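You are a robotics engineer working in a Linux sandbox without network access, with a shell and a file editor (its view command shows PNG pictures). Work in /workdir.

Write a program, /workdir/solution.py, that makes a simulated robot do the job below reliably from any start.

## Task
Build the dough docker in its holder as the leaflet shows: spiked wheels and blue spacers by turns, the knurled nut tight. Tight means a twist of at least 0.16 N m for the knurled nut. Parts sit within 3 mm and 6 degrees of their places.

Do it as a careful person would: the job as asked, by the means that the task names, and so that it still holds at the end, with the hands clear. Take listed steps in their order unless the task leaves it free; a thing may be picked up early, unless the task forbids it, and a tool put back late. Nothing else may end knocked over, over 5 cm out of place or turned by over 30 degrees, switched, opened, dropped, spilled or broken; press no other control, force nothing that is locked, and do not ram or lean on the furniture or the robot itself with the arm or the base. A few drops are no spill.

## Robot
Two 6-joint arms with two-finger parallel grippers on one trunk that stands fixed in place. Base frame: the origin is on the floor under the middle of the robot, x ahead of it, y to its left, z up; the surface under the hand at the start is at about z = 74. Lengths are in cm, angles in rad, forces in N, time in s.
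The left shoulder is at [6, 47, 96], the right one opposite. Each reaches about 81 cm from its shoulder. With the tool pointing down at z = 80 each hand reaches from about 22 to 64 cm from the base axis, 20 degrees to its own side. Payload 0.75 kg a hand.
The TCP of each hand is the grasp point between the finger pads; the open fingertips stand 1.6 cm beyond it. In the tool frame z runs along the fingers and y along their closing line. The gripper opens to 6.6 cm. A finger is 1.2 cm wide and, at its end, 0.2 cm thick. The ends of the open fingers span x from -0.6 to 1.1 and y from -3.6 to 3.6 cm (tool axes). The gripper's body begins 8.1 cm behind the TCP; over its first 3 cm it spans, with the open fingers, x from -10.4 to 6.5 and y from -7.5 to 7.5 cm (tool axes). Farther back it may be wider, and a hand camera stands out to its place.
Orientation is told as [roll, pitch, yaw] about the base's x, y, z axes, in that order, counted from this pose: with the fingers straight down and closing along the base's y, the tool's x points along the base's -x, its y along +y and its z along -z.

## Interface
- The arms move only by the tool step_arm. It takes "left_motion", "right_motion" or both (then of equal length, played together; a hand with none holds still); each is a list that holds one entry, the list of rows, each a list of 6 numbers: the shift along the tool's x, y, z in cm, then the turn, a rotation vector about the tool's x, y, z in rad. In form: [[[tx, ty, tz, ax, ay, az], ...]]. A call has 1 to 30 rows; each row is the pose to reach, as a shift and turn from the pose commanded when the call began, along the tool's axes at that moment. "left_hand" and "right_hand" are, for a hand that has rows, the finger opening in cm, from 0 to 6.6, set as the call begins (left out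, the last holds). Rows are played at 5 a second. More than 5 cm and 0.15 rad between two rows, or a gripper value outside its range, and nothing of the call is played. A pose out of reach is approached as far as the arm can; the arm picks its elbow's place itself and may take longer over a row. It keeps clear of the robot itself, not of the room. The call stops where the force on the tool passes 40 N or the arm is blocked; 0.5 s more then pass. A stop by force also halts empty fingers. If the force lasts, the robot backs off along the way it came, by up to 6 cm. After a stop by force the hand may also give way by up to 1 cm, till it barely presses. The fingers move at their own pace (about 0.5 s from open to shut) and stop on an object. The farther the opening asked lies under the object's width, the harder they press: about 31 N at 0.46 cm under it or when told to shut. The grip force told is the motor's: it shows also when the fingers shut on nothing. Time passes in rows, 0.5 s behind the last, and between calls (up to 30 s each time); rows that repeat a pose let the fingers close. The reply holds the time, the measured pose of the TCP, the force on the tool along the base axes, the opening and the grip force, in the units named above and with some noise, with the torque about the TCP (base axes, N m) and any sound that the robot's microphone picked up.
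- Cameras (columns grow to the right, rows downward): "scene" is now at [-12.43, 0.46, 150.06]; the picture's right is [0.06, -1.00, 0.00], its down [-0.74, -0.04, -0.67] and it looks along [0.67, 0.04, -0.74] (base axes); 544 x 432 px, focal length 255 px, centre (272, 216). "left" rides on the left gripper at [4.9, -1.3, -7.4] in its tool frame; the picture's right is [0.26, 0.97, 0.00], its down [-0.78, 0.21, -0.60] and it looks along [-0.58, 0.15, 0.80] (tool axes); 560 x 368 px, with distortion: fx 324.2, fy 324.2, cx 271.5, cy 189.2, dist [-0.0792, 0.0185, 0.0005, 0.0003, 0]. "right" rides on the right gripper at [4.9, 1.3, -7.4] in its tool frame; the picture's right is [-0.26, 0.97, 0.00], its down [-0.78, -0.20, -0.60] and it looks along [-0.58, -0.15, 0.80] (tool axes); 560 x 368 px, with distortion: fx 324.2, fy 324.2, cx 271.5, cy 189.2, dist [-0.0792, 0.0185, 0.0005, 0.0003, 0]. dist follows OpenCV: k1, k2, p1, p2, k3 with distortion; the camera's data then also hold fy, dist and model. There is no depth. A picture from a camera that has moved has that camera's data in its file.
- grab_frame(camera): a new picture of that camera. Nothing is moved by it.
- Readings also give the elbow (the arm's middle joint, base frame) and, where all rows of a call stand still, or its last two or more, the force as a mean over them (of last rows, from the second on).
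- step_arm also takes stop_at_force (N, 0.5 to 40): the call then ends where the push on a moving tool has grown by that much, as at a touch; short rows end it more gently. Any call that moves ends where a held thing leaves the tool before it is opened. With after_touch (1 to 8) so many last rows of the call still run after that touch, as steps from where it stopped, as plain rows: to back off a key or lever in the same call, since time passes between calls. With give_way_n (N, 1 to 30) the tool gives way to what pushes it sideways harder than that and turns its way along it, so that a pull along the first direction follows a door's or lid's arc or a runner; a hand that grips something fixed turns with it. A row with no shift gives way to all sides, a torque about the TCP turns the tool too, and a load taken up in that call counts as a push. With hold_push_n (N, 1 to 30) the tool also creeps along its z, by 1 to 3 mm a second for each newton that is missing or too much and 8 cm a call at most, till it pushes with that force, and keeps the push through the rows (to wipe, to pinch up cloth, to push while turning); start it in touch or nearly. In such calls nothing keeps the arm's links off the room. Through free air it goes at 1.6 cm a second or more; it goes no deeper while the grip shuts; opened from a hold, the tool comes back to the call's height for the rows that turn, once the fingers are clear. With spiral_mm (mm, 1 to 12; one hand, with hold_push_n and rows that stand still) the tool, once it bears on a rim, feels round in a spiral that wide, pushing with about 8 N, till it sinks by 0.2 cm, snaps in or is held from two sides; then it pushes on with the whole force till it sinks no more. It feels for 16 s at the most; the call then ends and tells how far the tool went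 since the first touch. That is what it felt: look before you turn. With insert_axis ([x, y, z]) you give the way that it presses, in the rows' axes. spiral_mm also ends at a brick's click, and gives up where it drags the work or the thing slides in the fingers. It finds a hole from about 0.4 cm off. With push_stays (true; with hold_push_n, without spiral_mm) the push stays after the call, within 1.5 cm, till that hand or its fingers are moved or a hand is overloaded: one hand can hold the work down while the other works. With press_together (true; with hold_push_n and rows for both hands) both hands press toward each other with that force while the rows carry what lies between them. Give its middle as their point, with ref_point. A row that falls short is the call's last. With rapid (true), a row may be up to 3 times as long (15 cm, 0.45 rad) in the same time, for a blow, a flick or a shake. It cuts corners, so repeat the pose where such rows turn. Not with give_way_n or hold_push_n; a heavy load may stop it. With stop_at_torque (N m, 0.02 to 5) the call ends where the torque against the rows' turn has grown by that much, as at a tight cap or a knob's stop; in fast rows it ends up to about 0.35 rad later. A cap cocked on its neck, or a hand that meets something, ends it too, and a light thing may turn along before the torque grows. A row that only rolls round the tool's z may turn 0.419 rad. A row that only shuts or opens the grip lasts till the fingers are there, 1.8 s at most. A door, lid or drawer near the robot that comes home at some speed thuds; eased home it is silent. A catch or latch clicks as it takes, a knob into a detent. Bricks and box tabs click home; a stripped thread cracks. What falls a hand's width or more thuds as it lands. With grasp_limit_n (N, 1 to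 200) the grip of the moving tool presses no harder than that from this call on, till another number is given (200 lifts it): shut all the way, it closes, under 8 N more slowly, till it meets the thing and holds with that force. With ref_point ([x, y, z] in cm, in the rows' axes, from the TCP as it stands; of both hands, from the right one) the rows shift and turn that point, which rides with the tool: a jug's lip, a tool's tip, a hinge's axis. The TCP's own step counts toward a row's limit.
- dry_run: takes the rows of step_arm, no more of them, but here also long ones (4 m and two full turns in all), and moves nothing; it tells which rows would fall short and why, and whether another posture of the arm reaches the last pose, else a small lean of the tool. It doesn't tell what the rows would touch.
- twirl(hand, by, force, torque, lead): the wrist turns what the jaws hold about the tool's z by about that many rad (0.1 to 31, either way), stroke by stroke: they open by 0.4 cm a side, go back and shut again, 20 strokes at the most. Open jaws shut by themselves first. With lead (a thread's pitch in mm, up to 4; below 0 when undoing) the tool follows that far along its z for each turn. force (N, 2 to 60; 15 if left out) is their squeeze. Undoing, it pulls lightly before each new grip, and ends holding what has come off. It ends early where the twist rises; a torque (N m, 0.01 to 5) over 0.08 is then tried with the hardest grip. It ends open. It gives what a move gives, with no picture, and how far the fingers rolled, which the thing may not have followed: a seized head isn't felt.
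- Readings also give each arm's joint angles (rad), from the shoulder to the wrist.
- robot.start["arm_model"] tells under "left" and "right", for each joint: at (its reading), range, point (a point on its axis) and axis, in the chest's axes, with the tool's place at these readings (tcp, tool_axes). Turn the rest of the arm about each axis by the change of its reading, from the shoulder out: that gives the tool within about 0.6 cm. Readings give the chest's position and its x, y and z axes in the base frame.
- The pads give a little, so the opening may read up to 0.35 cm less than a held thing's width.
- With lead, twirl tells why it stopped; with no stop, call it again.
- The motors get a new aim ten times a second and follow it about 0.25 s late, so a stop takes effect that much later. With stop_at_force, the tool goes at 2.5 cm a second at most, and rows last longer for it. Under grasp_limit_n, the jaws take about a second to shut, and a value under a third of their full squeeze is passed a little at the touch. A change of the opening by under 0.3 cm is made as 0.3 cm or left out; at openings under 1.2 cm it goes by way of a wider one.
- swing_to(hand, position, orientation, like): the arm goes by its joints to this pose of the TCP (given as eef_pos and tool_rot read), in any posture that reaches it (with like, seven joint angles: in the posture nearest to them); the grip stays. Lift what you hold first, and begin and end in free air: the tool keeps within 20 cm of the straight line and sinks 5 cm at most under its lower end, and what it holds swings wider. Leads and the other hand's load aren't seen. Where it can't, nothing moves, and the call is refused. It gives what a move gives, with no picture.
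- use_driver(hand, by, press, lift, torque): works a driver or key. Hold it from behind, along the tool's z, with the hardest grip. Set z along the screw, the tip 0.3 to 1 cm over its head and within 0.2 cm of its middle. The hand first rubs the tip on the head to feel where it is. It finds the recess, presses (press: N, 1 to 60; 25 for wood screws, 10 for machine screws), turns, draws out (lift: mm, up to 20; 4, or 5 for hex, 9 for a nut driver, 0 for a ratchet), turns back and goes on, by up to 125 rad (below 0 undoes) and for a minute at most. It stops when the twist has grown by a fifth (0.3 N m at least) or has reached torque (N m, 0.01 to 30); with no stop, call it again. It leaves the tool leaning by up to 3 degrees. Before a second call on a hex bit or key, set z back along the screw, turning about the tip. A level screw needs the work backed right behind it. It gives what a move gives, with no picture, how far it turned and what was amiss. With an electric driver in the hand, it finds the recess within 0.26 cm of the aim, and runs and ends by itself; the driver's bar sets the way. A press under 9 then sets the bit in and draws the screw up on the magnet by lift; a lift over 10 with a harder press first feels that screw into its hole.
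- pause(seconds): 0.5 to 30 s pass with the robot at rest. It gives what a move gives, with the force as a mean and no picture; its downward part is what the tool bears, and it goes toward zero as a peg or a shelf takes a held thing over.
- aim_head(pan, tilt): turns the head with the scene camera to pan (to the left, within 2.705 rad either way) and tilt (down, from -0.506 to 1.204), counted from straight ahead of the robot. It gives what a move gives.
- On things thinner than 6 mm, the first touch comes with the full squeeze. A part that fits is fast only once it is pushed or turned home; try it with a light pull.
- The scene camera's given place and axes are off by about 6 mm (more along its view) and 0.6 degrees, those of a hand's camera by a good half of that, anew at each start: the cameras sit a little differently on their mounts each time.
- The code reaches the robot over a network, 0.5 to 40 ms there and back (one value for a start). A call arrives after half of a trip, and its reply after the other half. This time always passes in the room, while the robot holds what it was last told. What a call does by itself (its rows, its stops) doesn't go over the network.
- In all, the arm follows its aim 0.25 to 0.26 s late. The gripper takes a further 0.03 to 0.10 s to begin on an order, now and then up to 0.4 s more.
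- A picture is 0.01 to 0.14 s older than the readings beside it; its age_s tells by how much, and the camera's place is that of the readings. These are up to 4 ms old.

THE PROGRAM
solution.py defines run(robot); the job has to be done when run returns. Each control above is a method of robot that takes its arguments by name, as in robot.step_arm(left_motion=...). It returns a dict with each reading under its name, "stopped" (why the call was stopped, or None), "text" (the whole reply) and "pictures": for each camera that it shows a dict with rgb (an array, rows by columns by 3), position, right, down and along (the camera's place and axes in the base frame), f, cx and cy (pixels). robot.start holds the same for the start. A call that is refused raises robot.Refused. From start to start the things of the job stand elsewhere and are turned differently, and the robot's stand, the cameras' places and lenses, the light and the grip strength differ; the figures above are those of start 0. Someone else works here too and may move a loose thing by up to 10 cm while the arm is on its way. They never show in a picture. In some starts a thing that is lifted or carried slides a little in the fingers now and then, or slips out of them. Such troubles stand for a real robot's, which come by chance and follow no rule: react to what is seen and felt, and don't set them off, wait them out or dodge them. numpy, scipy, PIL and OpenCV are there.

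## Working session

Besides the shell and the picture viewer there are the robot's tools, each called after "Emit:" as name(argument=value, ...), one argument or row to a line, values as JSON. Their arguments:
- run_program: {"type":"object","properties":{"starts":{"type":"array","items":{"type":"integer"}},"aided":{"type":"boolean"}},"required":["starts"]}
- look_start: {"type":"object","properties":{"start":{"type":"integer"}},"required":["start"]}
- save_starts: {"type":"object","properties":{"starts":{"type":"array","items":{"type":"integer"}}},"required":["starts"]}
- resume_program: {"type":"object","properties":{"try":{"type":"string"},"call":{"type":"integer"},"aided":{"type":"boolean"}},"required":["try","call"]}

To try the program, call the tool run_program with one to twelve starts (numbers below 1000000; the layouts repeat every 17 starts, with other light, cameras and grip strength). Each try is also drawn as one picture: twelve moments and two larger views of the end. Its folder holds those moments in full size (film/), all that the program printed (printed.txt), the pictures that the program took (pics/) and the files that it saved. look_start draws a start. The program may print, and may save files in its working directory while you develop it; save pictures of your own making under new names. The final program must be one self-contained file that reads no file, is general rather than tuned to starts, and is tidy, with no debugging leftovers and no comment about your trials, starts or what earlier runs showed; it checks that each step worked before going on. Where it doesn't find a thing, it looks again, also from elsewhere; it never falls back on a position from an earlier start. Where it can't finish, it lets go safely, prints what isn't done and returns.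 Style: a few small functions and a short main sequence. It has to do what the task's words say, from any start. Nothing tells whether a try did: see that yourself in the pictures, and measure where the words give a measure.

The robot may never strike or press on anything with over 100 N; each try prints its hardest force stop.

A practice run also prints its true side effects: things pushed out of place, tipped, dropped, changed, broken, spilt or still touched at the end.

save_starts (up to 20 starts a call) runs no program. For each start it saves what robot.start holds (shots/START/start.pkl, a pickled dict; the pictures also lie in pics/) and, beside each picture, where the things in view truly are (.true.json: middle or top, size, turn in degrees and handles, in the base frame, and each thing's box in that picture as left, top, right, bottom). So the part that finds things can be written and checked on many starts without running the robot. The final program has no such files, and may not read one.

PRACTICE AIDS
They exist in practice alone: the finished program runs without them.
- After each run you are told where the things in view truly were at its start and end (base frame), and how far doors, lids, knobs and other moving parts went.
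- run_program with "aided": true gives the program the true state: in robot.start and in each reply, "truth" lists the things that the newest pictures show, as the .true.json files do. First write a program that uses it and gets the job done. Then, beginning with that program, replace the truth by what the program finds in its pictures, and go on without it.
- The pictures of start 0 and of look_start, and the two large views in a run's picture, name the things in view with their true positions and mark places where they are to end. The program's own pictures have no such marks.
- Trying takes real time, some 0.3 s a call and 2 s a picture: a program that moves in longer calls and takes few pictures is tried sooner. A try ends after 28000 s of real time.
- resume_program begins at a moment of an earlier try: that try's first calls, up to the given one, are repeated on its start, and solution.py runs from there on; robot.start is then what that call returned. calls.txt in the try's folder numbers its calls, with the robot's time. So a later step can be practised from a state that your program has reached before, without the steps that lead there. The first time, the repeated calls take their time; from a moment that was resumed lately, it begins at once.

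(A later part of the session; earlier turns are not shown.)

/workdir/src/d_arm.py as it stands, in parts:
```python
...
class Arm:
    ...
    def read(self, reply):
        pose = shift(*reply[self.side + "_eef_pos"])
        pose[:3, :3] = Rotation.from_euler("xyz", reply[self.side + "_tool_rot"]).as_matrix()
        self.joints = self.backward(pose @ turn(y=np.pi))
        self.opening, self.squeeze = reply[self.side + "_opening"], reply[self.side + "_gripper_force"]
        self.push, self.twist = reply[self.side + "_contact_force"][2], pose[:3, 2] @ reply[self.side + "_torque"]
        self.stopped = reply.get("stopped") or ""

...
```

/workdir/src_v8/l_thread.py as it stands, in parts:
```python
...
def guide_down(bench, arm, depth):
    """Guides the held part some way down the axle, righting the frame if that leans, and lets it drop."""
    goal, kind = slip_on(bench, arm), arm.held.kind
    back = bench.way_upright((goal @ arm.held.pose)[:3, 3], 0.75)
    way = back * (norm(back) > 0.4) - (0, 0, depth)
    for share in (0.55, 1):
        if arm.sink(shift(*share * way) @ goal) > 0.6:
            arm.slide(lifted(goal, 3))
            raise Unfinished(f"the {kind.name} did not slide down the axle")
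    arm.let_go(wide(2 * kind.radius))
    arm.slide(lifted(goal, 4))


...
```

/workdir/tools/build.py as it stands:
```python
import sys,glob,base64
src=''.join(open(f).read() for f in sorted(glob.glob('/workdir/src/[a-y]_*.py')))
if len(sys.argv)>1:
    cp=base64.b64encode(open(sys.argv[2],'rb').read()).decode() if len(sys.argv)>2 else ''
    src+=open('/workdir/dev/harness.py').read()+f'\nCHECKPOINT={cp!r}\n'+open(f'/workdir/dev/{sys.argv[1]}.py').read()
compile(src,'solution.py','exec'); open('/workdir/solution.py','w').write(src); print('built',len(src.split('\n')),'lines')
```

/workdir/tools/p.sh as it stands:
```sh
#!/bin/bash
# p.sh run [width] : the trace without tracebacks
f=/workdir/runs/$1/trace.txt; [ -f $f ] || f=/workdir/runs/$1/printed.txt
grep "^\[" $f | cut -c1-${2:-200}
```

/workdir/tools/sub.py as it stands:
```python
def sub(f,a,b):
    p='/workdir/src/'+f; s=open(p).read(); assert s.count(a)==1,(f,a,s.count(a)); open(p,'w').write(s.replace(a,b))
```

Emit:
run_program(
  starts=[124,120,160,52,200,201,202,203,204,205,206,207],
  aided=true,
)

```text
start 124: the program ran to its end; ended at 823 s after 535 calls; force stops 0; side effects: none; picture: runs/052_start124/film.png
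truly, at the start (base frame, cm): docker holder middle [46.2, -6.5, 79.4], turned -94.0 degrees; docker frame middle [34.8, -34.2, 75.3], turned -77.0 degrees; spiked wheel middle [28.6, 10.9, 74.7], turned 150.0 degrees; spiked wheel middle [29.4, 25.1, 74.7], turned -179.0 degrees; wheel spacer middle [36.8, 5.7, 74.5], turned -6.0 degrees; spiked wheel middle [39.9, 12.9, 74.7], turned -126.0 degrees; wheel spacer middle [27.8, -10.3, 74.5], turned -98.0 degrees; spiked wheel middle [34.3, 37.4, 74.7], turned 162.0 degrees; wheel spacer middle [37.3, -14.1, 74.5], turned -16.0 degrees; spiked wheel middle [47.4, 23.8, 74.7], turned 103.0 degrees; knurled nut middle [36.4, -1.4, 74.7], turned 136.0 degrees; leaflet middle [66.4, -7.1, 87.3], turned -99.0 degrees
truly, at the end (base frame, cm): docker holder middle [44.6, 2.1, 79.4], turned -94.0 degrees; docker frame middle [44.5, 0.7, 83.2], turned -94.0 degrees; spiked wheel middle [45.2, 9.6, 84.0], turned -167.0 degrees; spiked wheel middle [45.2, 9.6, 86.4], turned -107.0 degrees; spiked wheel middle [45.2, 9.6, 81.7], turned -136.0 degrees; spiked wheel middle [45.2, 9.6, 88.8], turned 43.0 degrees; spiked wheel middle [45.2, 9.6, 79.3], turned 59.0 degrees; knurled nut middle [45.2, 9.6, 90.5], turned 132.0 degrees
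setbacks 2

start 120: the program ran to its end; ended at 827 s after 531 calls; force stops 0; side effects: none; picture: runs/052_start120/film.png
truly, at the start (base frame, cm): docker holder middle [38.9, -4.6, 79.4], turned 100.0 degrees; docker frame middle [34.9, -36.1, 75.3], turned -81.0 degrees; spiked wheel middle [22.4, 12.5, 74.7], turned -29.0 degrees; wheel spacer middle [28.2, -6.2, 74.5], turned -13.0 degrees; spiked wheel middle [22.5, 23.7, 74.7], turned 83.0 degrees; wheel spacer middle [27.7, 5.2, 74.5], turned -3.0 degrees; spiked wheel middle [35.1, 15.6, 74.7], turned 93.0 degrees; spiked wheel middle [44.0, 35.1, 74.7], turned 46.0 degrees; wheel spacer middle [27.0, -14.2, 74.5], turned -119.0 degrees; spiked wheel middle [44.9, 17.5, 74.7], turned 101.0 degrees; knurled nut middle [24.8, -20.4, 74.7], turned -111.0 degrees; leaflet middle [68.6, 8.0, 87.3], turned -97.0 degrees
truly, at the end (base frame, cm): docker holder middle [35.7, 8.8, 79.4], turned 103.0 degrees; docker frame middle [35.4, 10.3, 83.2], turned 103.0 degrees; spiked wheel middle [37.4, 1.5, 88.8], turned 105.0 degrees; spiked wheel middle [37.3, 1.5, 86.4], turned 134.0 degrees; spiked wheel middle [37.4, 1.5, 81.7], turned -166.0 degrees; spiked wheel middle [37.4, 1.5, 79.3], turned -56.0 degrees; spiked wheel middle [37.3, 1.5, 84.0], turned 104.0 degrees; knurled nut middle [37.4, 1.6, 90.5], turned 120.0 degrees
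setbacks 1

start 160: the program ran to its end; ended at 613 s after 425 calls; force stops 0; side effects: none; picture: runs/052_start160/film.png
truly, at the start (base frame, cm): docker holder middle [44.3, -0.9, 79.4], turned -94.0 degrees; docker frame middle [35.9, -29.6, 75.3], turned -98.0 degrees; spiked wheel middle [35.3, 24.8, 74.7], turned -51.0 degrees; wheel spacer middle [25.6, 7.4, 74.5], turned 49.0 degrees; spiked wheel middle [30.1, 39.7, 74.7], turned 137.0 degrees; wheel spacer middle [31.2, 5.4, 74.5], turned -112.0 degrees; spiked wheel middle [45.5, 23.0, 74.7], turned 105.0 degrees; wheel spacer middle [24.6, -1.4, 74.5], turned 175.0 degrees; spiked wheel middle [50.8, 39.4, 74.7], turned 121.0 degrees; wheel spacer middle [33.8, -4.6, 74.5], turned -170.0 degrees; spiked wheel middle [55.3, 9.4, 74.7], turned -102.0 degrees; knurled nut middle [30.3, 0.8, 74.7], turned 18.0 degrees
truly, at the end (base frame, cm): docker holder middle [44.3, -0.9, 79.4], turned -94.0 degrees; docker frame middle [44.1, -2.4, 83.2], turned -94.0 degrees; spiked wheel middle [44.8, 6.5, 84.0], turned -121.0 degrees; spiked wheel middle [44.8, 6.5, 86.4], turned -151.0 degrees; spiked wheel middle [44.8, 6.5, 81.7], turned 59.0 degrees; spiked wheel middle [44.8, 6.6, 79.3], turned 60.0 degrees; spiked wheel middle [44.8, 6.5, 88.8], turned -91.0 degrees; knurled nut middle [44.8, 6.5, 90.5], turned 57.0 degrees
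setbacks 0

start 52: the program ran to its end; ended at 1328 s after 803 calls; force stops 0; side effects: none; picture: runs/052_start52/film.png
truly, at the start (base frame, cm): docker holder middle [38.9, -4.6, 79.4], turned 100.0 degrees; docker frame middle [34.9, -36.1, 75.3], turned -81.0 degrees; spiked wheel middle [22.4, 12.4, 74.7], turned -29.0 degrees; spiked wheel middle [22.5, 23.7, 74.7], turned 83.0 degrees; spiked wheel middle [35.1, 15.6, 74.7], turned 93.0 degrees; spiked wheel middle [44.0, 35.1, 74.7], turned 46.0 degrees; spiked wheel middle [44.9, 17.5, 74.7], turned 101.0 degrees; knurled nut middle [24.8, -20.4, 74.7], turned -111.0 degrees; leaflet middle [68.6, 8.0, 87.3], turned -97.0 degrees
truly, at the end (base frame, cm): docker holder middle [35.2, 8.9, 79.4], turned 94.0 degrees; docker frame middle [35.1, 10.4, 83.2], turned 94.0 degrees; spiked wheel middle [35.8, 1.5, 88.8], turned -78.0 degrees; spiked wheel middle [35.8, 1.5, 86.4], turned 134.0 degrees; spiked wheel middle [35.8, 1.5, 84.0], turned -135.0 degrees; spiked wheel middle [35.8, 1.5, 81.7], turned 42.0 degrees; spiked wheel middle [35.8, 1.5, 79.3], turned 105.0 degrees; knurled nut middle [35.8, 1.5, 90.5], turned 142.0 degrees
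setbacks 5

start 200: the program ran to its end; ended at 1018 s after 648 calls; force stops 0; side effects: none; picture: runs/052_start200/film.png
truly, at the start (base frame, cm): docker holder middle [38.3, 0.1, 79.4], turned 91.0 degrees; docker frame middle [39.3, -29.7, 75.3], turned -96.0 degrees; spiked wheel middle [28.3, 18.6, 74.7], turned -91.0 degrees; spiked wheel middle [23.9, 31.8, 74.7], turned 72.0 degrees; spiked wheel middle [36.0, 17.7, 74.7], turned -18.0 degrees; spiked wheel middle [40.7, 32.5, 74.7], turned 88.0 degrees; wheel spacer middle [29.4, -14.0, 74.5], turned -58.0 degrees; spiked wheel middle [45.1, 20.0, 74.7], turned -44.0 degrees; leaflet middle [61.8, 11.0, 87.3], turned -88.0 degrees
truly, at the end (base frame, cm): docker holder middle [36.0, 5.8, 79.4], turned 78.0 degrees; docker frame middle [36.3, 7.2, 83.2], turned 78.0 degrees; spiked wheel middle [34.4, -1.6, 86.4], turned -15.0 degrees; spiked wheel middle [34.5, -1.6, 88.8], turned 166.0 degrees; spiked wheel middle [34.4, -1.6, 81.7], turned 74.0 degrees; spiked wheel middle [34.4, -1.5, 79.3], turned 16.0 degrees; spiked wheel middle [34.4, -1.6, 84.0], turned -44.0 degrees; knurled nut middle [34.4, -1.6, 90.5], turned -26.0 degrees
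setbacks 1

start 201: the program ran to its end; ended at 853 s after 557 calls; force stops 0; side effects: none; picture: runs/052_start201/film.png
truly, at the start (base frame, cm): docker holder middle [43.4, -9.5, 79.4], turned 105.0 degrees; docker frame middle [30.7, -39.1, 75.3], turned -125.0 degrees; spiked wheel middle [28.5, 13.3, 74.7], turned -71.0 degrees; spiked wheel middle [31.5, 31.4, 74.7], turned -19.0 degrees; spiked wheel middle [37.5, 11.7, 74.7], turned 12.0 degrees; spiked wheel middle [44.9, 32.2, 74.7], turned 98.0 degrees; spiked wheel middle [50.8, 16.7, 74.7], turned 148.0 degrees; knurled nut middle [24.8, -16.9, 74.7], turned 100.0 degrees; leaflet middle [70.0, -5.1, 87.3], turned -93.0 degrees
truly, at the end (base frame, cm): docker holder middle [36.6, 12.0, 79.4], turned 100.0 degrees; docker frame middle [36.4, 13.5, 83.2], turned 100.0 degrees; spiked wheel middle [37.8, 4.7, 88.8], turned -75.0 degrees; spiked wheel middle [37.8, 4.7, 86.4], turned 45.0 degrees; spiked wheel middle [37.9, 4.6, 79.3], turned -30.0 degrees; spiked wheel middle [37.9, 4.6, 81.7], turned 105.0 degrees; spiked wheel middle [37.9, 4.6, 84.1], turned 136.0 degrees; knurled nut middle [37.9, 4.7, 90.5], turned 13.0 degrees
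setbacks 1

start 202: the program ran to its end; ended at 975 s after 610 calls; force stops 0; side effects: none; picture: runs/052_start202/film.png
truly, at the start (base frame, cm): docker holder middle [46.9, -8.3, 79.4], turned -150.0 degrees; docker frame middle [41.8, -32.7, 75.3], turned -74.0 degrees; spiked wheel middle [31.2, 16.6, 74.7], turned 143.0 degrees; spiked wheel middle [27.4, 27.5, 74.7], turned -72.0 degrees; spiked wheel middle [43.2, 11.0, 74.7], turned -76.0 degrees; spiked wheel middle [52.5, 19.3, 74.7], turned -76.0 degrees; spiked wheel middle [57.8, 9.4, 74.7], turned 123.0 degrees; leaflet middle [76.2, -12.0, 87.3], turned -97.0 degrees
truly, at the end (base frame, cm): docker holder middle [33.0, -0.3, 79.4], turned -114.0 degrees; docker frame middle [32.4, -1.6, 83.2], turned -114.0 degrees; spiked wheel middle [36.1, 6.5, 88.8], turned 150.0 degrees; spiked wheel middle [36.1, 6.6, 81.7], turned -166.0 degrees; spiked wheel middle [36.1, 6.6, 84.0], turned -30.0 degrees; spiked wheel middle [36.2, 6.6, 79.3], turned -91.0 degrees; spiked wheel middle [36.1, 6.6, 86.4], turned 118.0 degrees; knurled nut middle [36.1, 6.5, 90.5], turned -176.0 degrees
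setbacks 3

start 203: the program ran to its end; ended at 823 s after 534 calls; force stops 0; side effects: none; picture: runs/052_start203/film.png
truly, at the start (base frame, cm): docker holder middle [50.1, -10.2, 79.4], turned -77.0 degrees; docker frame middle [55.2, -38.3, 75.3], turned -107.0 degrees; spiked wheel middle [34.8, 12.3, 74.7], turned 96.0 degrees; wheel spacer middle [33.1, -2.3, 74.5], turned -13.0 degrees; spiked wheel middle [29.9, 32.6, 74.7], turned -96.0 degrees; wheel spacer middle [38.8, -8.9, 74.5], turned 100.0 degrees; spiked wheel middle [42.7, 10.8, 74.7], turned -6.0 degrees; wheel spacer middle [38.5, -18.9, 74.5], turned 132.0 degrees; spiked wheel middle [39.2, 21.3, 74.7], turned 164.0 degrees; wheel spacer middle [30.7, -18.3, 74.5], turned -69.0 degrees; spiked wheel middle [54.2, 10.2, 74.7], turned 112.0 degrees; knurled nut middle [34.1, -12.9, 74.7], turned 149.0 degrees
truly, at the end (base frame, cm): docker holder middle [43.7, -0.4, 79.4], turned -62.0 degrees; docker frame middle [44.4, -1.7, 83.2], turned -62.0 degrees; spiked wheel middle [40.1, 6.2, 88.8], turned 168.0 degrees; spiked wheel middle [40.1, 6.2, 81.7], turned 121.0 degrees; spiked wheel middle [40.1, 6.2, 86.4], turned 0.0 degrees; spiked wheel middle [40.1, 6.1, 84.0], turned 120.0 degrees; spiked wheel middle [40.1, 6.2, 79.3], turned 89.0 degrees; knurled nut middle [40.1, 6.2, 90.5], turned 152.0 degrees
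setbacks 1

start 204: the program ran to its end; ended at 703 s after 491 calls; force stops 0; side effects: none; picture: runs/052_start204/film.png
truly, at the start (base frame, cm): docker holder middle [58.9, 4.6, 79.4], turned -112.0 degrees; docker frame middle [56.0, -24.2, 75.3], turned -124.0 degrees; spiked wheel middle [42.8, 28.7, 74.7], turned -82.0 degrees; wheel spacer middle [41.4, 11.1, 74.5], turned 54.0 degrees; spiked wheel middle [35.3, 38.9, 74.7], turned -109.0 degrees; wheel spacer middle [40.9, 6.8, 74.5], turned -101.0 degrees; spiked wheel middle [54.8, 30.5, 74.7], turned -125.0 degrees; wheel spacer middle [44.9, -8.0, 74.5], turned 65.0 degrees; spiked wheel middle [65.5, 37.5, 74.7], turned -98.0 degrees; wheel spacer middle [41.0, -3.9, 74.5], turned 90.0 degrees; spiked wheel middle [65.6, 25.5, 74.7], turned 64.0 degrees; knurled nut middle [39.5, -8.5, 74.7], turned 46.0 degrees
truly, at the end (base frame, cm): docker holder middle [52.4, 7.9, 79.4], turned -81.0 degrees; docker frame middle [52.6, 6.4, 83.2], turned -81.0 degrees; spiked wheel middle [51.3, 15.3, 84.0], turned -150.0 degrees; spiked wheel middle [51.3, 15.2, 86.4], turned 164.0 degrees; spiked wheel middle [51.2, 15.3, 81.7], turned -165.0 degrees; spiked wheel middle [51.2, 15.3, 79.3], turned -120.0 degrees; spiked wheel middle [51.2, 15.3, 88.8], turned 55.0 degrees; knurled nut middle [51.2, 15.2, 90.5], turned 87.0 degrees
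setbacks 0

start 205: the program ran to its end; ended at 784 s after 514 calls; force stops 0; side effects: none; picture: runs/052_start205/film.png
truly, at the start (base frame, cm): docker holder middle [38.9, -4.6, 79.4], turned 100.0 degrees; docker frame middle [34.9, -36.1, 75.3], turned -81.0 degrees; spiked wheel middle [22.4, 12.5, 74.7], turned -29.0 degrees; spiked wheel middle [22.5, 23.7, 74.7], turned 83.0 degrees; spiked wheel middle [35.1, 15.6, 74.7], turned 93.0 degrees; spiked wheel middle [44.0, 35.1, 74.7], turned 46.0 degrees; spiked wheel middle [44.9, 17.5, 74.7], turned 101.0 degrees; knurled nut middle [24.8, -20.4, 74.7], turned -111.0 degrees; leaflet middle [68.6, 8.0, 87.3], turned -97.0 degrees
truly, at the end (base frame, cm): docker holder middle [34.9, 9.4, 79.4], turned 100.0 degrees; docker frame middle [34.6, 10.9, 83.2], turned 99.0 degrees; spiked wheel middle [36.1, 2.0, 88.8], turned 14.0 degrees; spiked wheel middle [36.1, 2.0, 86.4], turned 167.0 degrees; spiked wheel middle [36.1, 2.0, 81.7], turned 165.0 degrees; spiked wheel middle [36.1, 2.0, 79.3], turned -61.0 degrees; spiked wheel middle [36.1, 2.0, 84.0], turned 105.0 degrees; knurled nut middle [36.1, 2.0, 90.5], turned 153.0 degrees
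setbacks 0

start 206: the program ran to its end; ended at 749 s after 516 calls; force stops 0; side effects: none; picture: runs/052_start206/film.png
truly, at the start (base frame, cm): docker holder middle [38.0, 1.0, 79.4], turned -90.0 degrees; docker frame middle [38.9, -25.7, 75.3], turned -72.0 degrees; spiked wheel middle [22.1, 18.2, 74.7], turned -170.0 degrees; spiked wheel middle [22.9, 39.4, 74.7], turned 151.0 degrees; spiked wheel middle [35.4, 20.7, 74.7], turned 63.0 degrees; spiked wheel middle [53.1, 35.1, 74.7], turned -101.0 degrees; spiked wheel middle [48.3, 15.5, 74.7], turned -60.0 degrees; leaflet middle [66.0, 4.4, 87.3], turned -98.0 degrees
truly, at the end (base frame, cm): docker holder middle [38.0, 1.0, 79.4], turned -90.0 degrees; docker frame middle [38.0, -0.4, 83.2], turned -90.0 degrees; spiked wheel middle [38.0, 8.6, 86.4], turned -89.0 degrees; spiked wheel middle [38.0, 8.6, 88.8], turned -149.0 degrees; spiked wheel middle [38.0, 8.6, 81.7], turned 74.0 degrees; spiked wheel middle [38.0, 8.6, 84.1], turned -15.0 degrees; spiked wheel middle [38.0, 8.6, 79.3], turned -43.0 degrees; knurled nut middle [38.0, 8.6, 90.5], turned -48.0 degrees
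setbacks 3

start 207: the program ran to its end; ended at 862 s after 554 calls; force stops 0; side effects: none; picture: runs/052_start207/film.png
truly, at the start (base frame, cm): docker holder middle [53.6, -9.9, 79.4], turned -76.0 degrees; docker frame middle [40.4, -38.7, 75.3], turned -102.0 degrees; spiked wheel middle [42.3, 9.0, 74.7], turned -81.0 degrees; wheel spacer middle [30.9, -5.8, 74.5], turned -152.0 degrees; spiked wheel middle [45.2, 37.8, 74.7], turned 153.0 degrees; wheel spacer middle [36.1, -4.7, 74.5], turned 169.0 degrees; spiked wheel middle [34.0, 17.4, 74.7], turned 102.0 degrees; wheel spacer middle [41.2, 0.7, 74.5], turned -55.0 degrees; spiked wheel middle [46.2, 26.6, 74.7], turned 84.0 degrees; wheel spacer middle [42.2, -8.6, 74.5], turned 89.0 degrees; spiked wheel middle [55.9, 15.8, 74.7], turned 20.0 degrees; knurled nut middle [37.7, -15.9, 74.7], turned -160.0 degrees
truly, at the end (base frame, cm): docker holder middle [48.1, 2.0, 79.4], turned -68.0 degrees; docker frame middle [48.7, 0.6, 83.2], turned -69.0 degrees; spiked wheel middle [45.4, 8.9, 86.4], turned 179.0 degrees; spiked wheel middle [45.4, 8.9, 81.7], turned 60.0 degrees; spiked wheel middle [45.4, 8.9, 84.0], turned 28.0 degrees; spiked wheel middle [45.4, 8.9, 79.3], turned 30.0 degrees; spiked wheel middle [45.4, 8.9, 88.8], turned -1.0 degrees; knurled nut middle [45.4, 8.9, 90.5], turned -64.0 degrees
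setbacks 0
```

```bash
cd /workdir; cat /tmp/m1.txt | grep "==" | cut -c1-220; for d in runs/052*; do r=$(basename $d); sh tools/p.sh $r 200 | grep "SETBACK" | sed "s/^/$r /"; done
```

```text
== 0/0 on 11 t 513 calls 292 pics 71 cpu 19 pulled 13 socket [61.7 11.6]->[49.7 15.6] yaw -112->-78 {}
== 1/0 on 11 t 565 calls 307 pics 72 cpu 22 pulled 16 socket [ 40.2 -12. ]->[36.2  3. ] yaw 100->94 {'moved wheel': 1}
== 3/0 on 11 t 569 calls 325 pics 74 cpu 34 pulled 14 socket [51.8 -2.6]->[40.8  6.4] yaw -76->-57 {'moved spacer': 2, 'moved wheel': 1}
== 4/0 on 11 t 552 calls 305 pics 72 cpu 31 pulled 13 socket [58.4  9.4]->[45.4 11.4] yaw -104->-67 {'moved spacer': 1}
== 6/0 on 11 t 624 calls 341 pics 77 cpu 90 pulled 19 socket [60.8  1.5]->[42.1  6.8] yaw -100->-54 {'moved spacer': 3}
== 7/0 on 11 t 475 calls 267 pics 65 cpu 18 pulled 0 socket [44.8  6.6]->[44.8  6.6] yaw -94->-94 {}
== 8/0 on 11 t 553 calls 304 pics 70 cpu 64 pulled 8 socket [42.8 -2.8]->[36.8  3.2] yaw -93->-78 {'moved spacer': 2}
== 9/0 on 11 t 510 calls 283 pics 68 cpu 35 pulled 4 socket [43.9  3.5]->[41.9  7.5] yaw -2->-13 {}
== 10/0 on 11 t 644 calls 346 pics 77 cpu 51 pulled 23 socket [ 45.2 -16.8]->[32.1  1.2] yaw 71->7 {'moved spacer': 1, 'moved wheel': 2}
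== 11/0 on 11 t 576 calls 307 pics 74 cpu 43 pulled 21 socket [54.1 -8. ]->[44.5 10.7] yaw 112->105 {}
== 12/0 on 11 t 566 calls 325 pics 74 cpu 59 pulled 12 socket [51.4  1. ]->[40.4  6. ] yaw -90->-63 {'moved spacer': 2, 'moved wheel': 1}
== 13/0 on 11 t 537 calls 303 pics 70 cpu 37 pulled 7 socket [38.4 -7.4]->[34.4 -1.4] yaw 91->78 {'moved wheel': 2}
== 14/0 on 11 t 626 calls 333 pics 76 cpu 29 pulled 19 socket [ 45.3 -16.7]->[33.7 -2.1] yaw 105->76 {'moved wheel': 2}
== 15/0 on 11 t 624 calls 341 pics 75 cpu 38 pulled 17 socket [53.4 -4.6]->[40.4  6.4] yaw -150->-104 {'moved nut': 1, 'moved spacer': 2, 'moved wheel': 1}
== 16/0 on 11 t 577 calls 317 pics 73 cpu 33 pulled 11 socket [48.4 -2.9]->[40.4  5.1] yaw -77->-64 {'moved spacer': 1, 'moved wheel': 1}
052_start120 [403 597s] SETBACK the wheel did not slide down the axle @ attempt>thread_part>guide_down
052_start124 [346 522s] SETBACK the spacer is not where it was @ attempt>thread_part>fetch>pick>approach>measure
052_start124 [374 567s] SETBACK the spacer did not slide down the axle @ attempt>thread_part>guide_down
052_start200 [83 164s] SETBACK the frame is not where it was @ attempt>set_frame>pick>approach>measure
052_start201 [255 428s] SETBACK the wheel is not where it was @ attempt>thread_part>fetch>pick>approach>measure
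052_start202 [131 257s] SETBACK the frame is not to be seen over the holder @ attempt>set_frame>insert>sight_frame
052_start202 [344 550s] SETBACK something slipped out of the left hand @ attempt>thread_part>fetch>pick>slide>follow>play
052_start202 [421 680s] SETBACK the fingers did not get hold @ attempt>thread_part>fetch>move_part>pick>take>shut_on
052_start203 [200 347s] SETBACK the spacer did not slide down the axle @ attempt>thread_part>guide_down
052_start206 [224 310s] SETBACK the wheel did not slide down the axle @ attempt>thread_part>guide_down
052_start206 [398 533s] SETBACK the nut is not to be seen in the hand @ attempt>fit_nut>seat>seat_nut>slip_on>aim_at_tip
052_start206 [407 553s] SETBACK the nut is not to be seen in the hand @ attempt>fit_nut>seat>seat_nut>slip_on>aim_at_tip
052_start52 [160 310s] SETBACK the axle's tip is not where it should be @ attempt>set_frame>sight_tip
052_start52 [520 884s] SETBACK the axle's tip is not where it should be @ attempt>thread_part>guide_down>slip_on>aim_at_tip>sight_tip
052_start52 [529 906s] SETBACK the axle's tip is not where it should be @ attempt>thread_part>guide_down>slip_on>aim_at_tip>sight_tip
052_start52 [556 950s] SETBACK the axle's tip is not where it should be @ attempt>thread_part>guide_down>slip_on>aim_at_tip>sight_tip
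052_start52 [753 1262s] SETBACK the frame does not stay upright @ attempt>fit_nut>straighten
```

```bash
cd /workdir; for r in 052_start120 052_start124 052_start203 052_start206 051_start153 051_start149; do echo == $r; sh tools/p.sh $r 200 | grep -B9 "SETBACK.*slide down" | cut -c1-190; done
```

```text
== 052_start120
[387 580s]   land [-0.03  0.04 -0.04] [-1.4, 1.2, 4.1] [(1.63, 1.8), (0.27, 1.1), (0.01, 6.8), (-0.01, 11.2)]
[388 582s]   shut_on 5.6 5.33 28.8
[393 587s]   find_tip [36.97  1.55 91.28] off [-0.03 -0.07  0.08] score 0.64
[393 587s]   aim_at_tip left -0.38 {14: 0.86} [ 0.59 -0.    1.7 ] ([40.7, -0.2, 95.9], 31.0, 12) ([35.4, 10.2, 83.2], 103.0, 0)
[399 593s]   settle False [-0.09  0.07 -0.38]
[400 594s]     sink 0.32 [ 0.03 -0.08  0.32] [0.1, -1.1, 0.2] 
[401 595s]     sink 0.62 [ 0.13 -0.16  0.62] [2.1, 0.5, 1.5] 
[401 595s]   way_upright 0.04 0.04
[402 596s]     sink 0.61 [ 0.13 -0.13  0.61] [1.0, -1.2, 0.8] 
[403 597s] SETBACK the wheel did not slide down the axle @ attempt>thread_part>guide_down
== 052_start124
[361 551s]   shut_on 2.0 1.89 22.6
[366 557s]   find_tip [44.78  9.95 91.23] off [-0.03 -0.14  0.03] score 0.6
[366 557s]   aim_at_tip right 0.74 {2: 0.94} [-0.18 -0.    1.82] ([40.3, 12.0, 94.5], -6.0, 5) ([44.5, 0.6, 83.2], -94.0, 0)
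[369 560s]   settle True [ 0.08 -0.03 -0.04]
[370 561s]     sink 0.33 [ 0.   -0.05  0.33] [1.4, 0.6, 1.2] 
[371 563s]     sink 0.14 [-0.05 -0.1   0.14] [2.0, 1.1, 1.3] 
[371 563s]   way_upright -0.02 0.19
[372 564s]     sink 0.32 [-0.05 -0.12  0.32] [1.2, 1.5, 0.5] 
[373 565s]     sink 0.61 [-0.18 -0.02  0.61] [2.1, 1.1, 1.4] 
[374 567s] SETBACK the spacer did not slide down the axle @ attempt>thread_part>guide_down
== 052_start203
[184 329s]   land [-0.05 -0.1  -0.1 ] [0.7, 0.5, 1.4] [(0.32, 1.5), (0.09, 0.7), (-0.01, 6.0), (-0.02, 11.2)]
[185 331s]   shut_on 2.0 1.89 26.6
[190 336s]   find_tip [40.54  6.33 91.03] off [ 0.04 -0.07 -0.17] score 0.75
[190 336s]   aim_at_tip right 0.61 {2: 0.84} [-0.06 -0.02  1.77] ([36.5, 9.6, 95.4], -168.0, 11) ([44.5, -1.7, 83.2], -62.0, 0)
[196 342s]   settle False [-0.07 -0.1  -0.36]
[197 343s]     sink 0.15 [0.02 0.08 0.15] [1.6, 3.4, 0.3] 
[198 344s]     sink 0.41 [0.03 0.14 0.41] [0.2, 1.4, 0.6] 
[198 344s]   way_upright 0.01 0.0
[199 346s]     sink 0.64 [0.09 0.09 0.64] [-0.3, 0.7, 0.6] 
[200 347s] SETBACK the spacer did not slide down the axle @ attempt>thread_part>guide_down
== 052_start206
[208 290s]   shut_on 5.6 5.36 29.0
[213 296s]   find_tip [38.64  8.6  90.95] off [ 0.13  0.08 -0.25] score 0.7
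[213 296s]   aim_at_tip left 0.44 {14: 0.78} [-0.08  0.02  1.9 ] ([34.4, 11.8, 95.5], -120.0, 2) ([38.0, -0.5, 83.2], -90.0, 0)
[219 303s]   settle False [-0.21  0.08  0.07]
[220 304s]     sink 0.14 [ 0.11 -0.08  0.14] [-0.4, 0.5, 1.4] 
[221 305s]     sink 0.3 [ 0.34 -0.16  0.3 ] [0.4, 0.0, 0.8] 
[221 305s]   way_upright 0.13 0.03
[222 306s]     sink 0.18 [ 0.51 -0.05  0.18] [0.6, 1.0, 1.0] 
[223 308s]     sink 0.62 [ 0.62 -0.03  0.62] [0.1, 3.6, 6.6] 
[224 310s] SETBACK the wheel did not slide down the axle @ attempt>thread_part>guide_down
== 051_start153
[169 282s]   land [-0.05 -0.04 -0.05] [1.7, -0.9, -1.7] [(1.39, 1.1), (0.3, 1.2), (0.03, 1.4), (-0.03, 8.3)]
[170 284s]   shut_on 5.6 5.37 25.7
[175 289s]   find_tip [49.97 18.21 91.08] off [-0.03  0.07 -0.12] score 0.69
[175 289s]   aim_at_tip left 0.46 {14: 0.83} [-0.08  0.02  1.85] ([44.9, 18.6, 95.3], -60.0, 0) ([51.0, 9.2, 83.2], -81.0, 0)
[181 295s]   settle False [-0.12  0.01 -0.08]
[182 296s]     sink 0.45 [ 0.14 -0.06  0.45] [-1.6, 0.5, 0.7] 
[183 297s]     sink 0.67 [ 0.17 -0.07  0.67] [0.3, -0.7, 0.9] 
[183 297s]   way_upright -0.02 0.0
[184 299s]     sink 0.64 [0.29 0.01 0.64] [2.1, 0.6, 0.4] 
[185 300s] SETBACK the wheel did not slide down the axle @ attempt>thread_part>guide_down
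== 051_start149
[356 552s]   land [-0.13 -0.04 -0.1 ] [-0.1, 0.7, 0.9] [(0.45, 1.2), (0.12, 1.1), (-0.01, 7.1), (-0.02, 19.3)]
[357 554s]   shut_on 5.6 5.36 14.3
[362 560s]   find_tip [34.36 -2.06 91.01] off [-0.15 -0.1  -0.19] score 0.62
[362 560s]   aim_at_tip left 0.45 {14: 0.76} [-0.21  0.01  1.79] ([30.7, 0.7, 95.2], 165.0, 3) ([36.4, 7.1, 83.2], 79.0, 0)
[368 567s]   settle False [-0.06  0.1  -0.29]
[369 568s]     sink 0.36 [ 0.01 -0.07  0.36] [-0.9, 0.8, -0.7] 
[370 569s]     sink 0.55 [ 0.1  -0.18  0.55] [0.3, -0.3, 1.8] 
[370 569s]   way_upright 0.13 0.03
[371 571s]     sink 0.65 [ 0.13 -0.18  0.65] [0.9, -0.5, 2.6] 
[372 572s] SETBACK the wheel did not slide down the axle @ attempt>thread_part>guide_down
```

```bash
cd /workdir; python3 - <<'E'
exec(open('/workdir/tools/sub.py').read())
sub('l_thread.py','''@ goal) > 0.6:''','''@ goal) > 0.85:''')
E
sh tools/p.sh 052_start206 200 | sed -n '/mark put on wheel 5/,/seat_nut/p' | cut -c1-200; sh tools/p.sh 052_start202 230 | sed -n '/mark hand_over/,/mark set the/p'; python3 tools/see2.py 052_start206 398,407 aim_at_tip 2 2 140 40 460 368; cp v/a.png v/b.png;  python3 tools/see2.py 052_start202 131 sight_frame 2 1
```

```text
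[382 510s] == mark put on wheel 5
[385 518s]   measure left lean -0.3 nut 0 {3: 0.5, 2: 0.93} [19.14 -4.4  73.87] moved 0.3 true ([18.8, -4.6, 74.7], -10.0, 0)
[392 526s]   land [ 0.01  0.04 -0.11] [1.8, -4.4, -0.6] [(0.55, 1.1), (0.19, 1.7), (0.03, 3.8), (0.02, 10.5)]
[393 527s]   shut_on 2.7 2.56 29.2
[398 533s]   find_tip [38.58  8.51 90.89] off [ 0.11 -0.08 -0.31] score 0.35
[398 533s] SETBACK the nut is not to be seen in the hand @ attempt>fit_nut>seat>seat_nut>slip_on>aim_at_tip
[127 240s] == mark hand_over
[131 257s] SETBACK the frame is not to be seen over the holder @ attempt>set_frame>insert>sight_frame
[133 265s]   locate_holder [33.33 -0.34] -114.5 true ([33.0, -0.3, 79.4], -114.0, 0)
[135 271s]   learn_from_holder True {4: 0.97}
[135 271s]   calibrate right [33.47 -0.35] -114.5 true ([33.0, -0.3, 79.4], -114.0, 0)
[135 271s]   search True {'wheel': 5, 'spacer': 4, 'nut': 1}
[135 271s] == mark bring_holder
[139 284s]   sight_frame {3: 1.0, 4: 0.89, 8: 0.94} [-3.18 -3.97 10.58  3.34  2.81  7.83] in hand [ 0.02 -0.2   0.03  3.04  1.87  7.94] seat [36.54  6.51 91.33] ([30.9, 2.3, 93.5], -106.0, 4)
[141 287s]   sight_frame {3: 1.0, 4: 0.92, 8: 0.97} [-3.13  0.23  5.    0.15  0.4   0.03] in hand [ 0.02 -0.2   0.02  2.98  1.92  7.93] seat [36.54  6.53 91.23] ([34.0, 1.1, 88.1], -114.0, 1)
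[148 298s]   sight_frame {3: 1.0, 4: 0.85, 8: 0.82} [ 0.02 -0.05 -0.07  0.53 -0.55  0.43] in hand [ 0.02 -0.21  0.01  3.63  1.38  8.22] seat [36.51  6.58 91.3 ] ([32.5, -1.5, 83.2], -114.0, 0)
[148 298s]   is_seated True None
[154 305s]   find_tip [36.44  6.67 91.14] off [-0.14  0.19 -0.06] score 0.72
[154 305s] == mark set the frame in the holder
```

View /workdir/v/b.png

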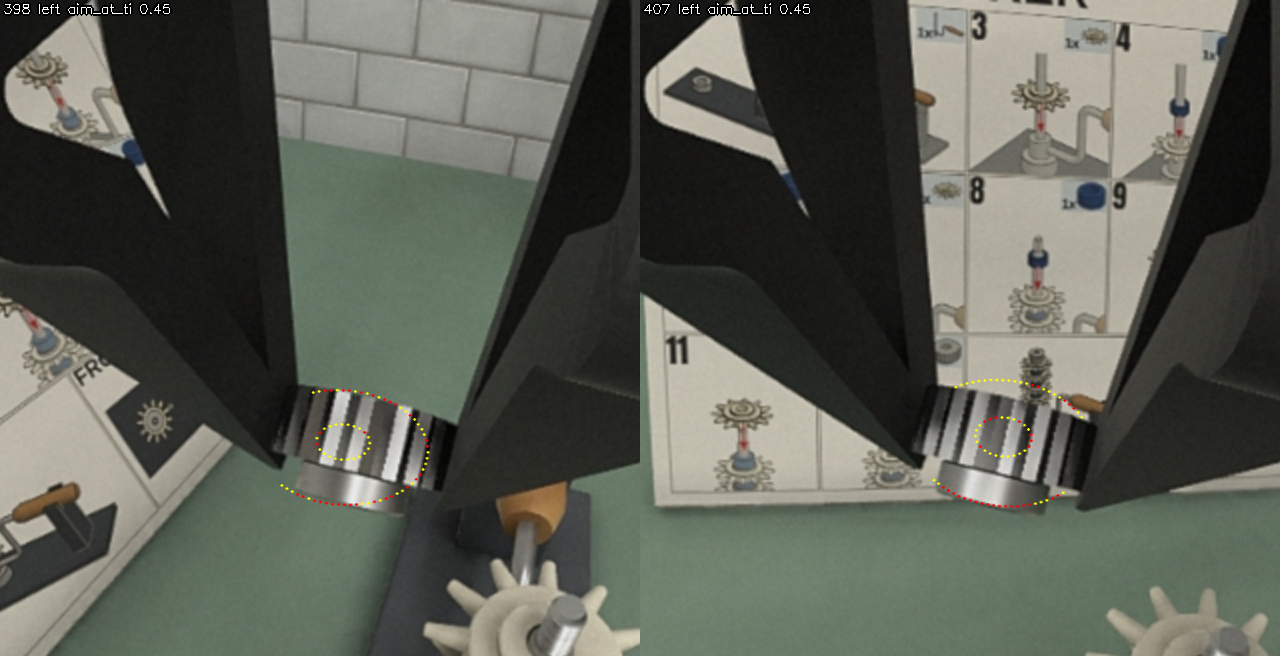

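View /workdir/v/a.png

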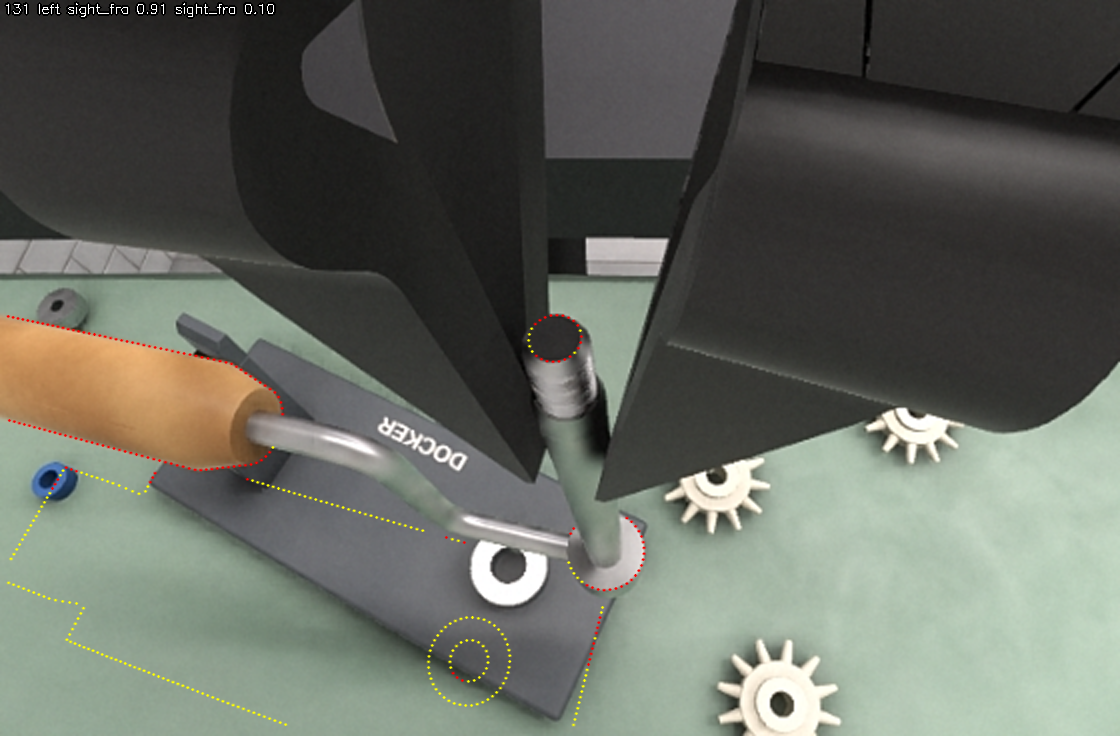

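```bash
cd /workdir; cp -r src src_v9; python3 tools/build.py; python3 -m pyflakes solution.py 2>&1 | head; grep -n "open(\|truth\|import" solution.py; awk 'length>125' solution.py | wc -l
```

```text
built 1773 lines
python3.13: No module named pyflakes
5:from collections import Counter, namedtuple
6:from contextlib import suppress
7:from itertools import product
9:import cv2
10:import numpy as np
11:from scipy.spatial.transform import Rotation
9
```

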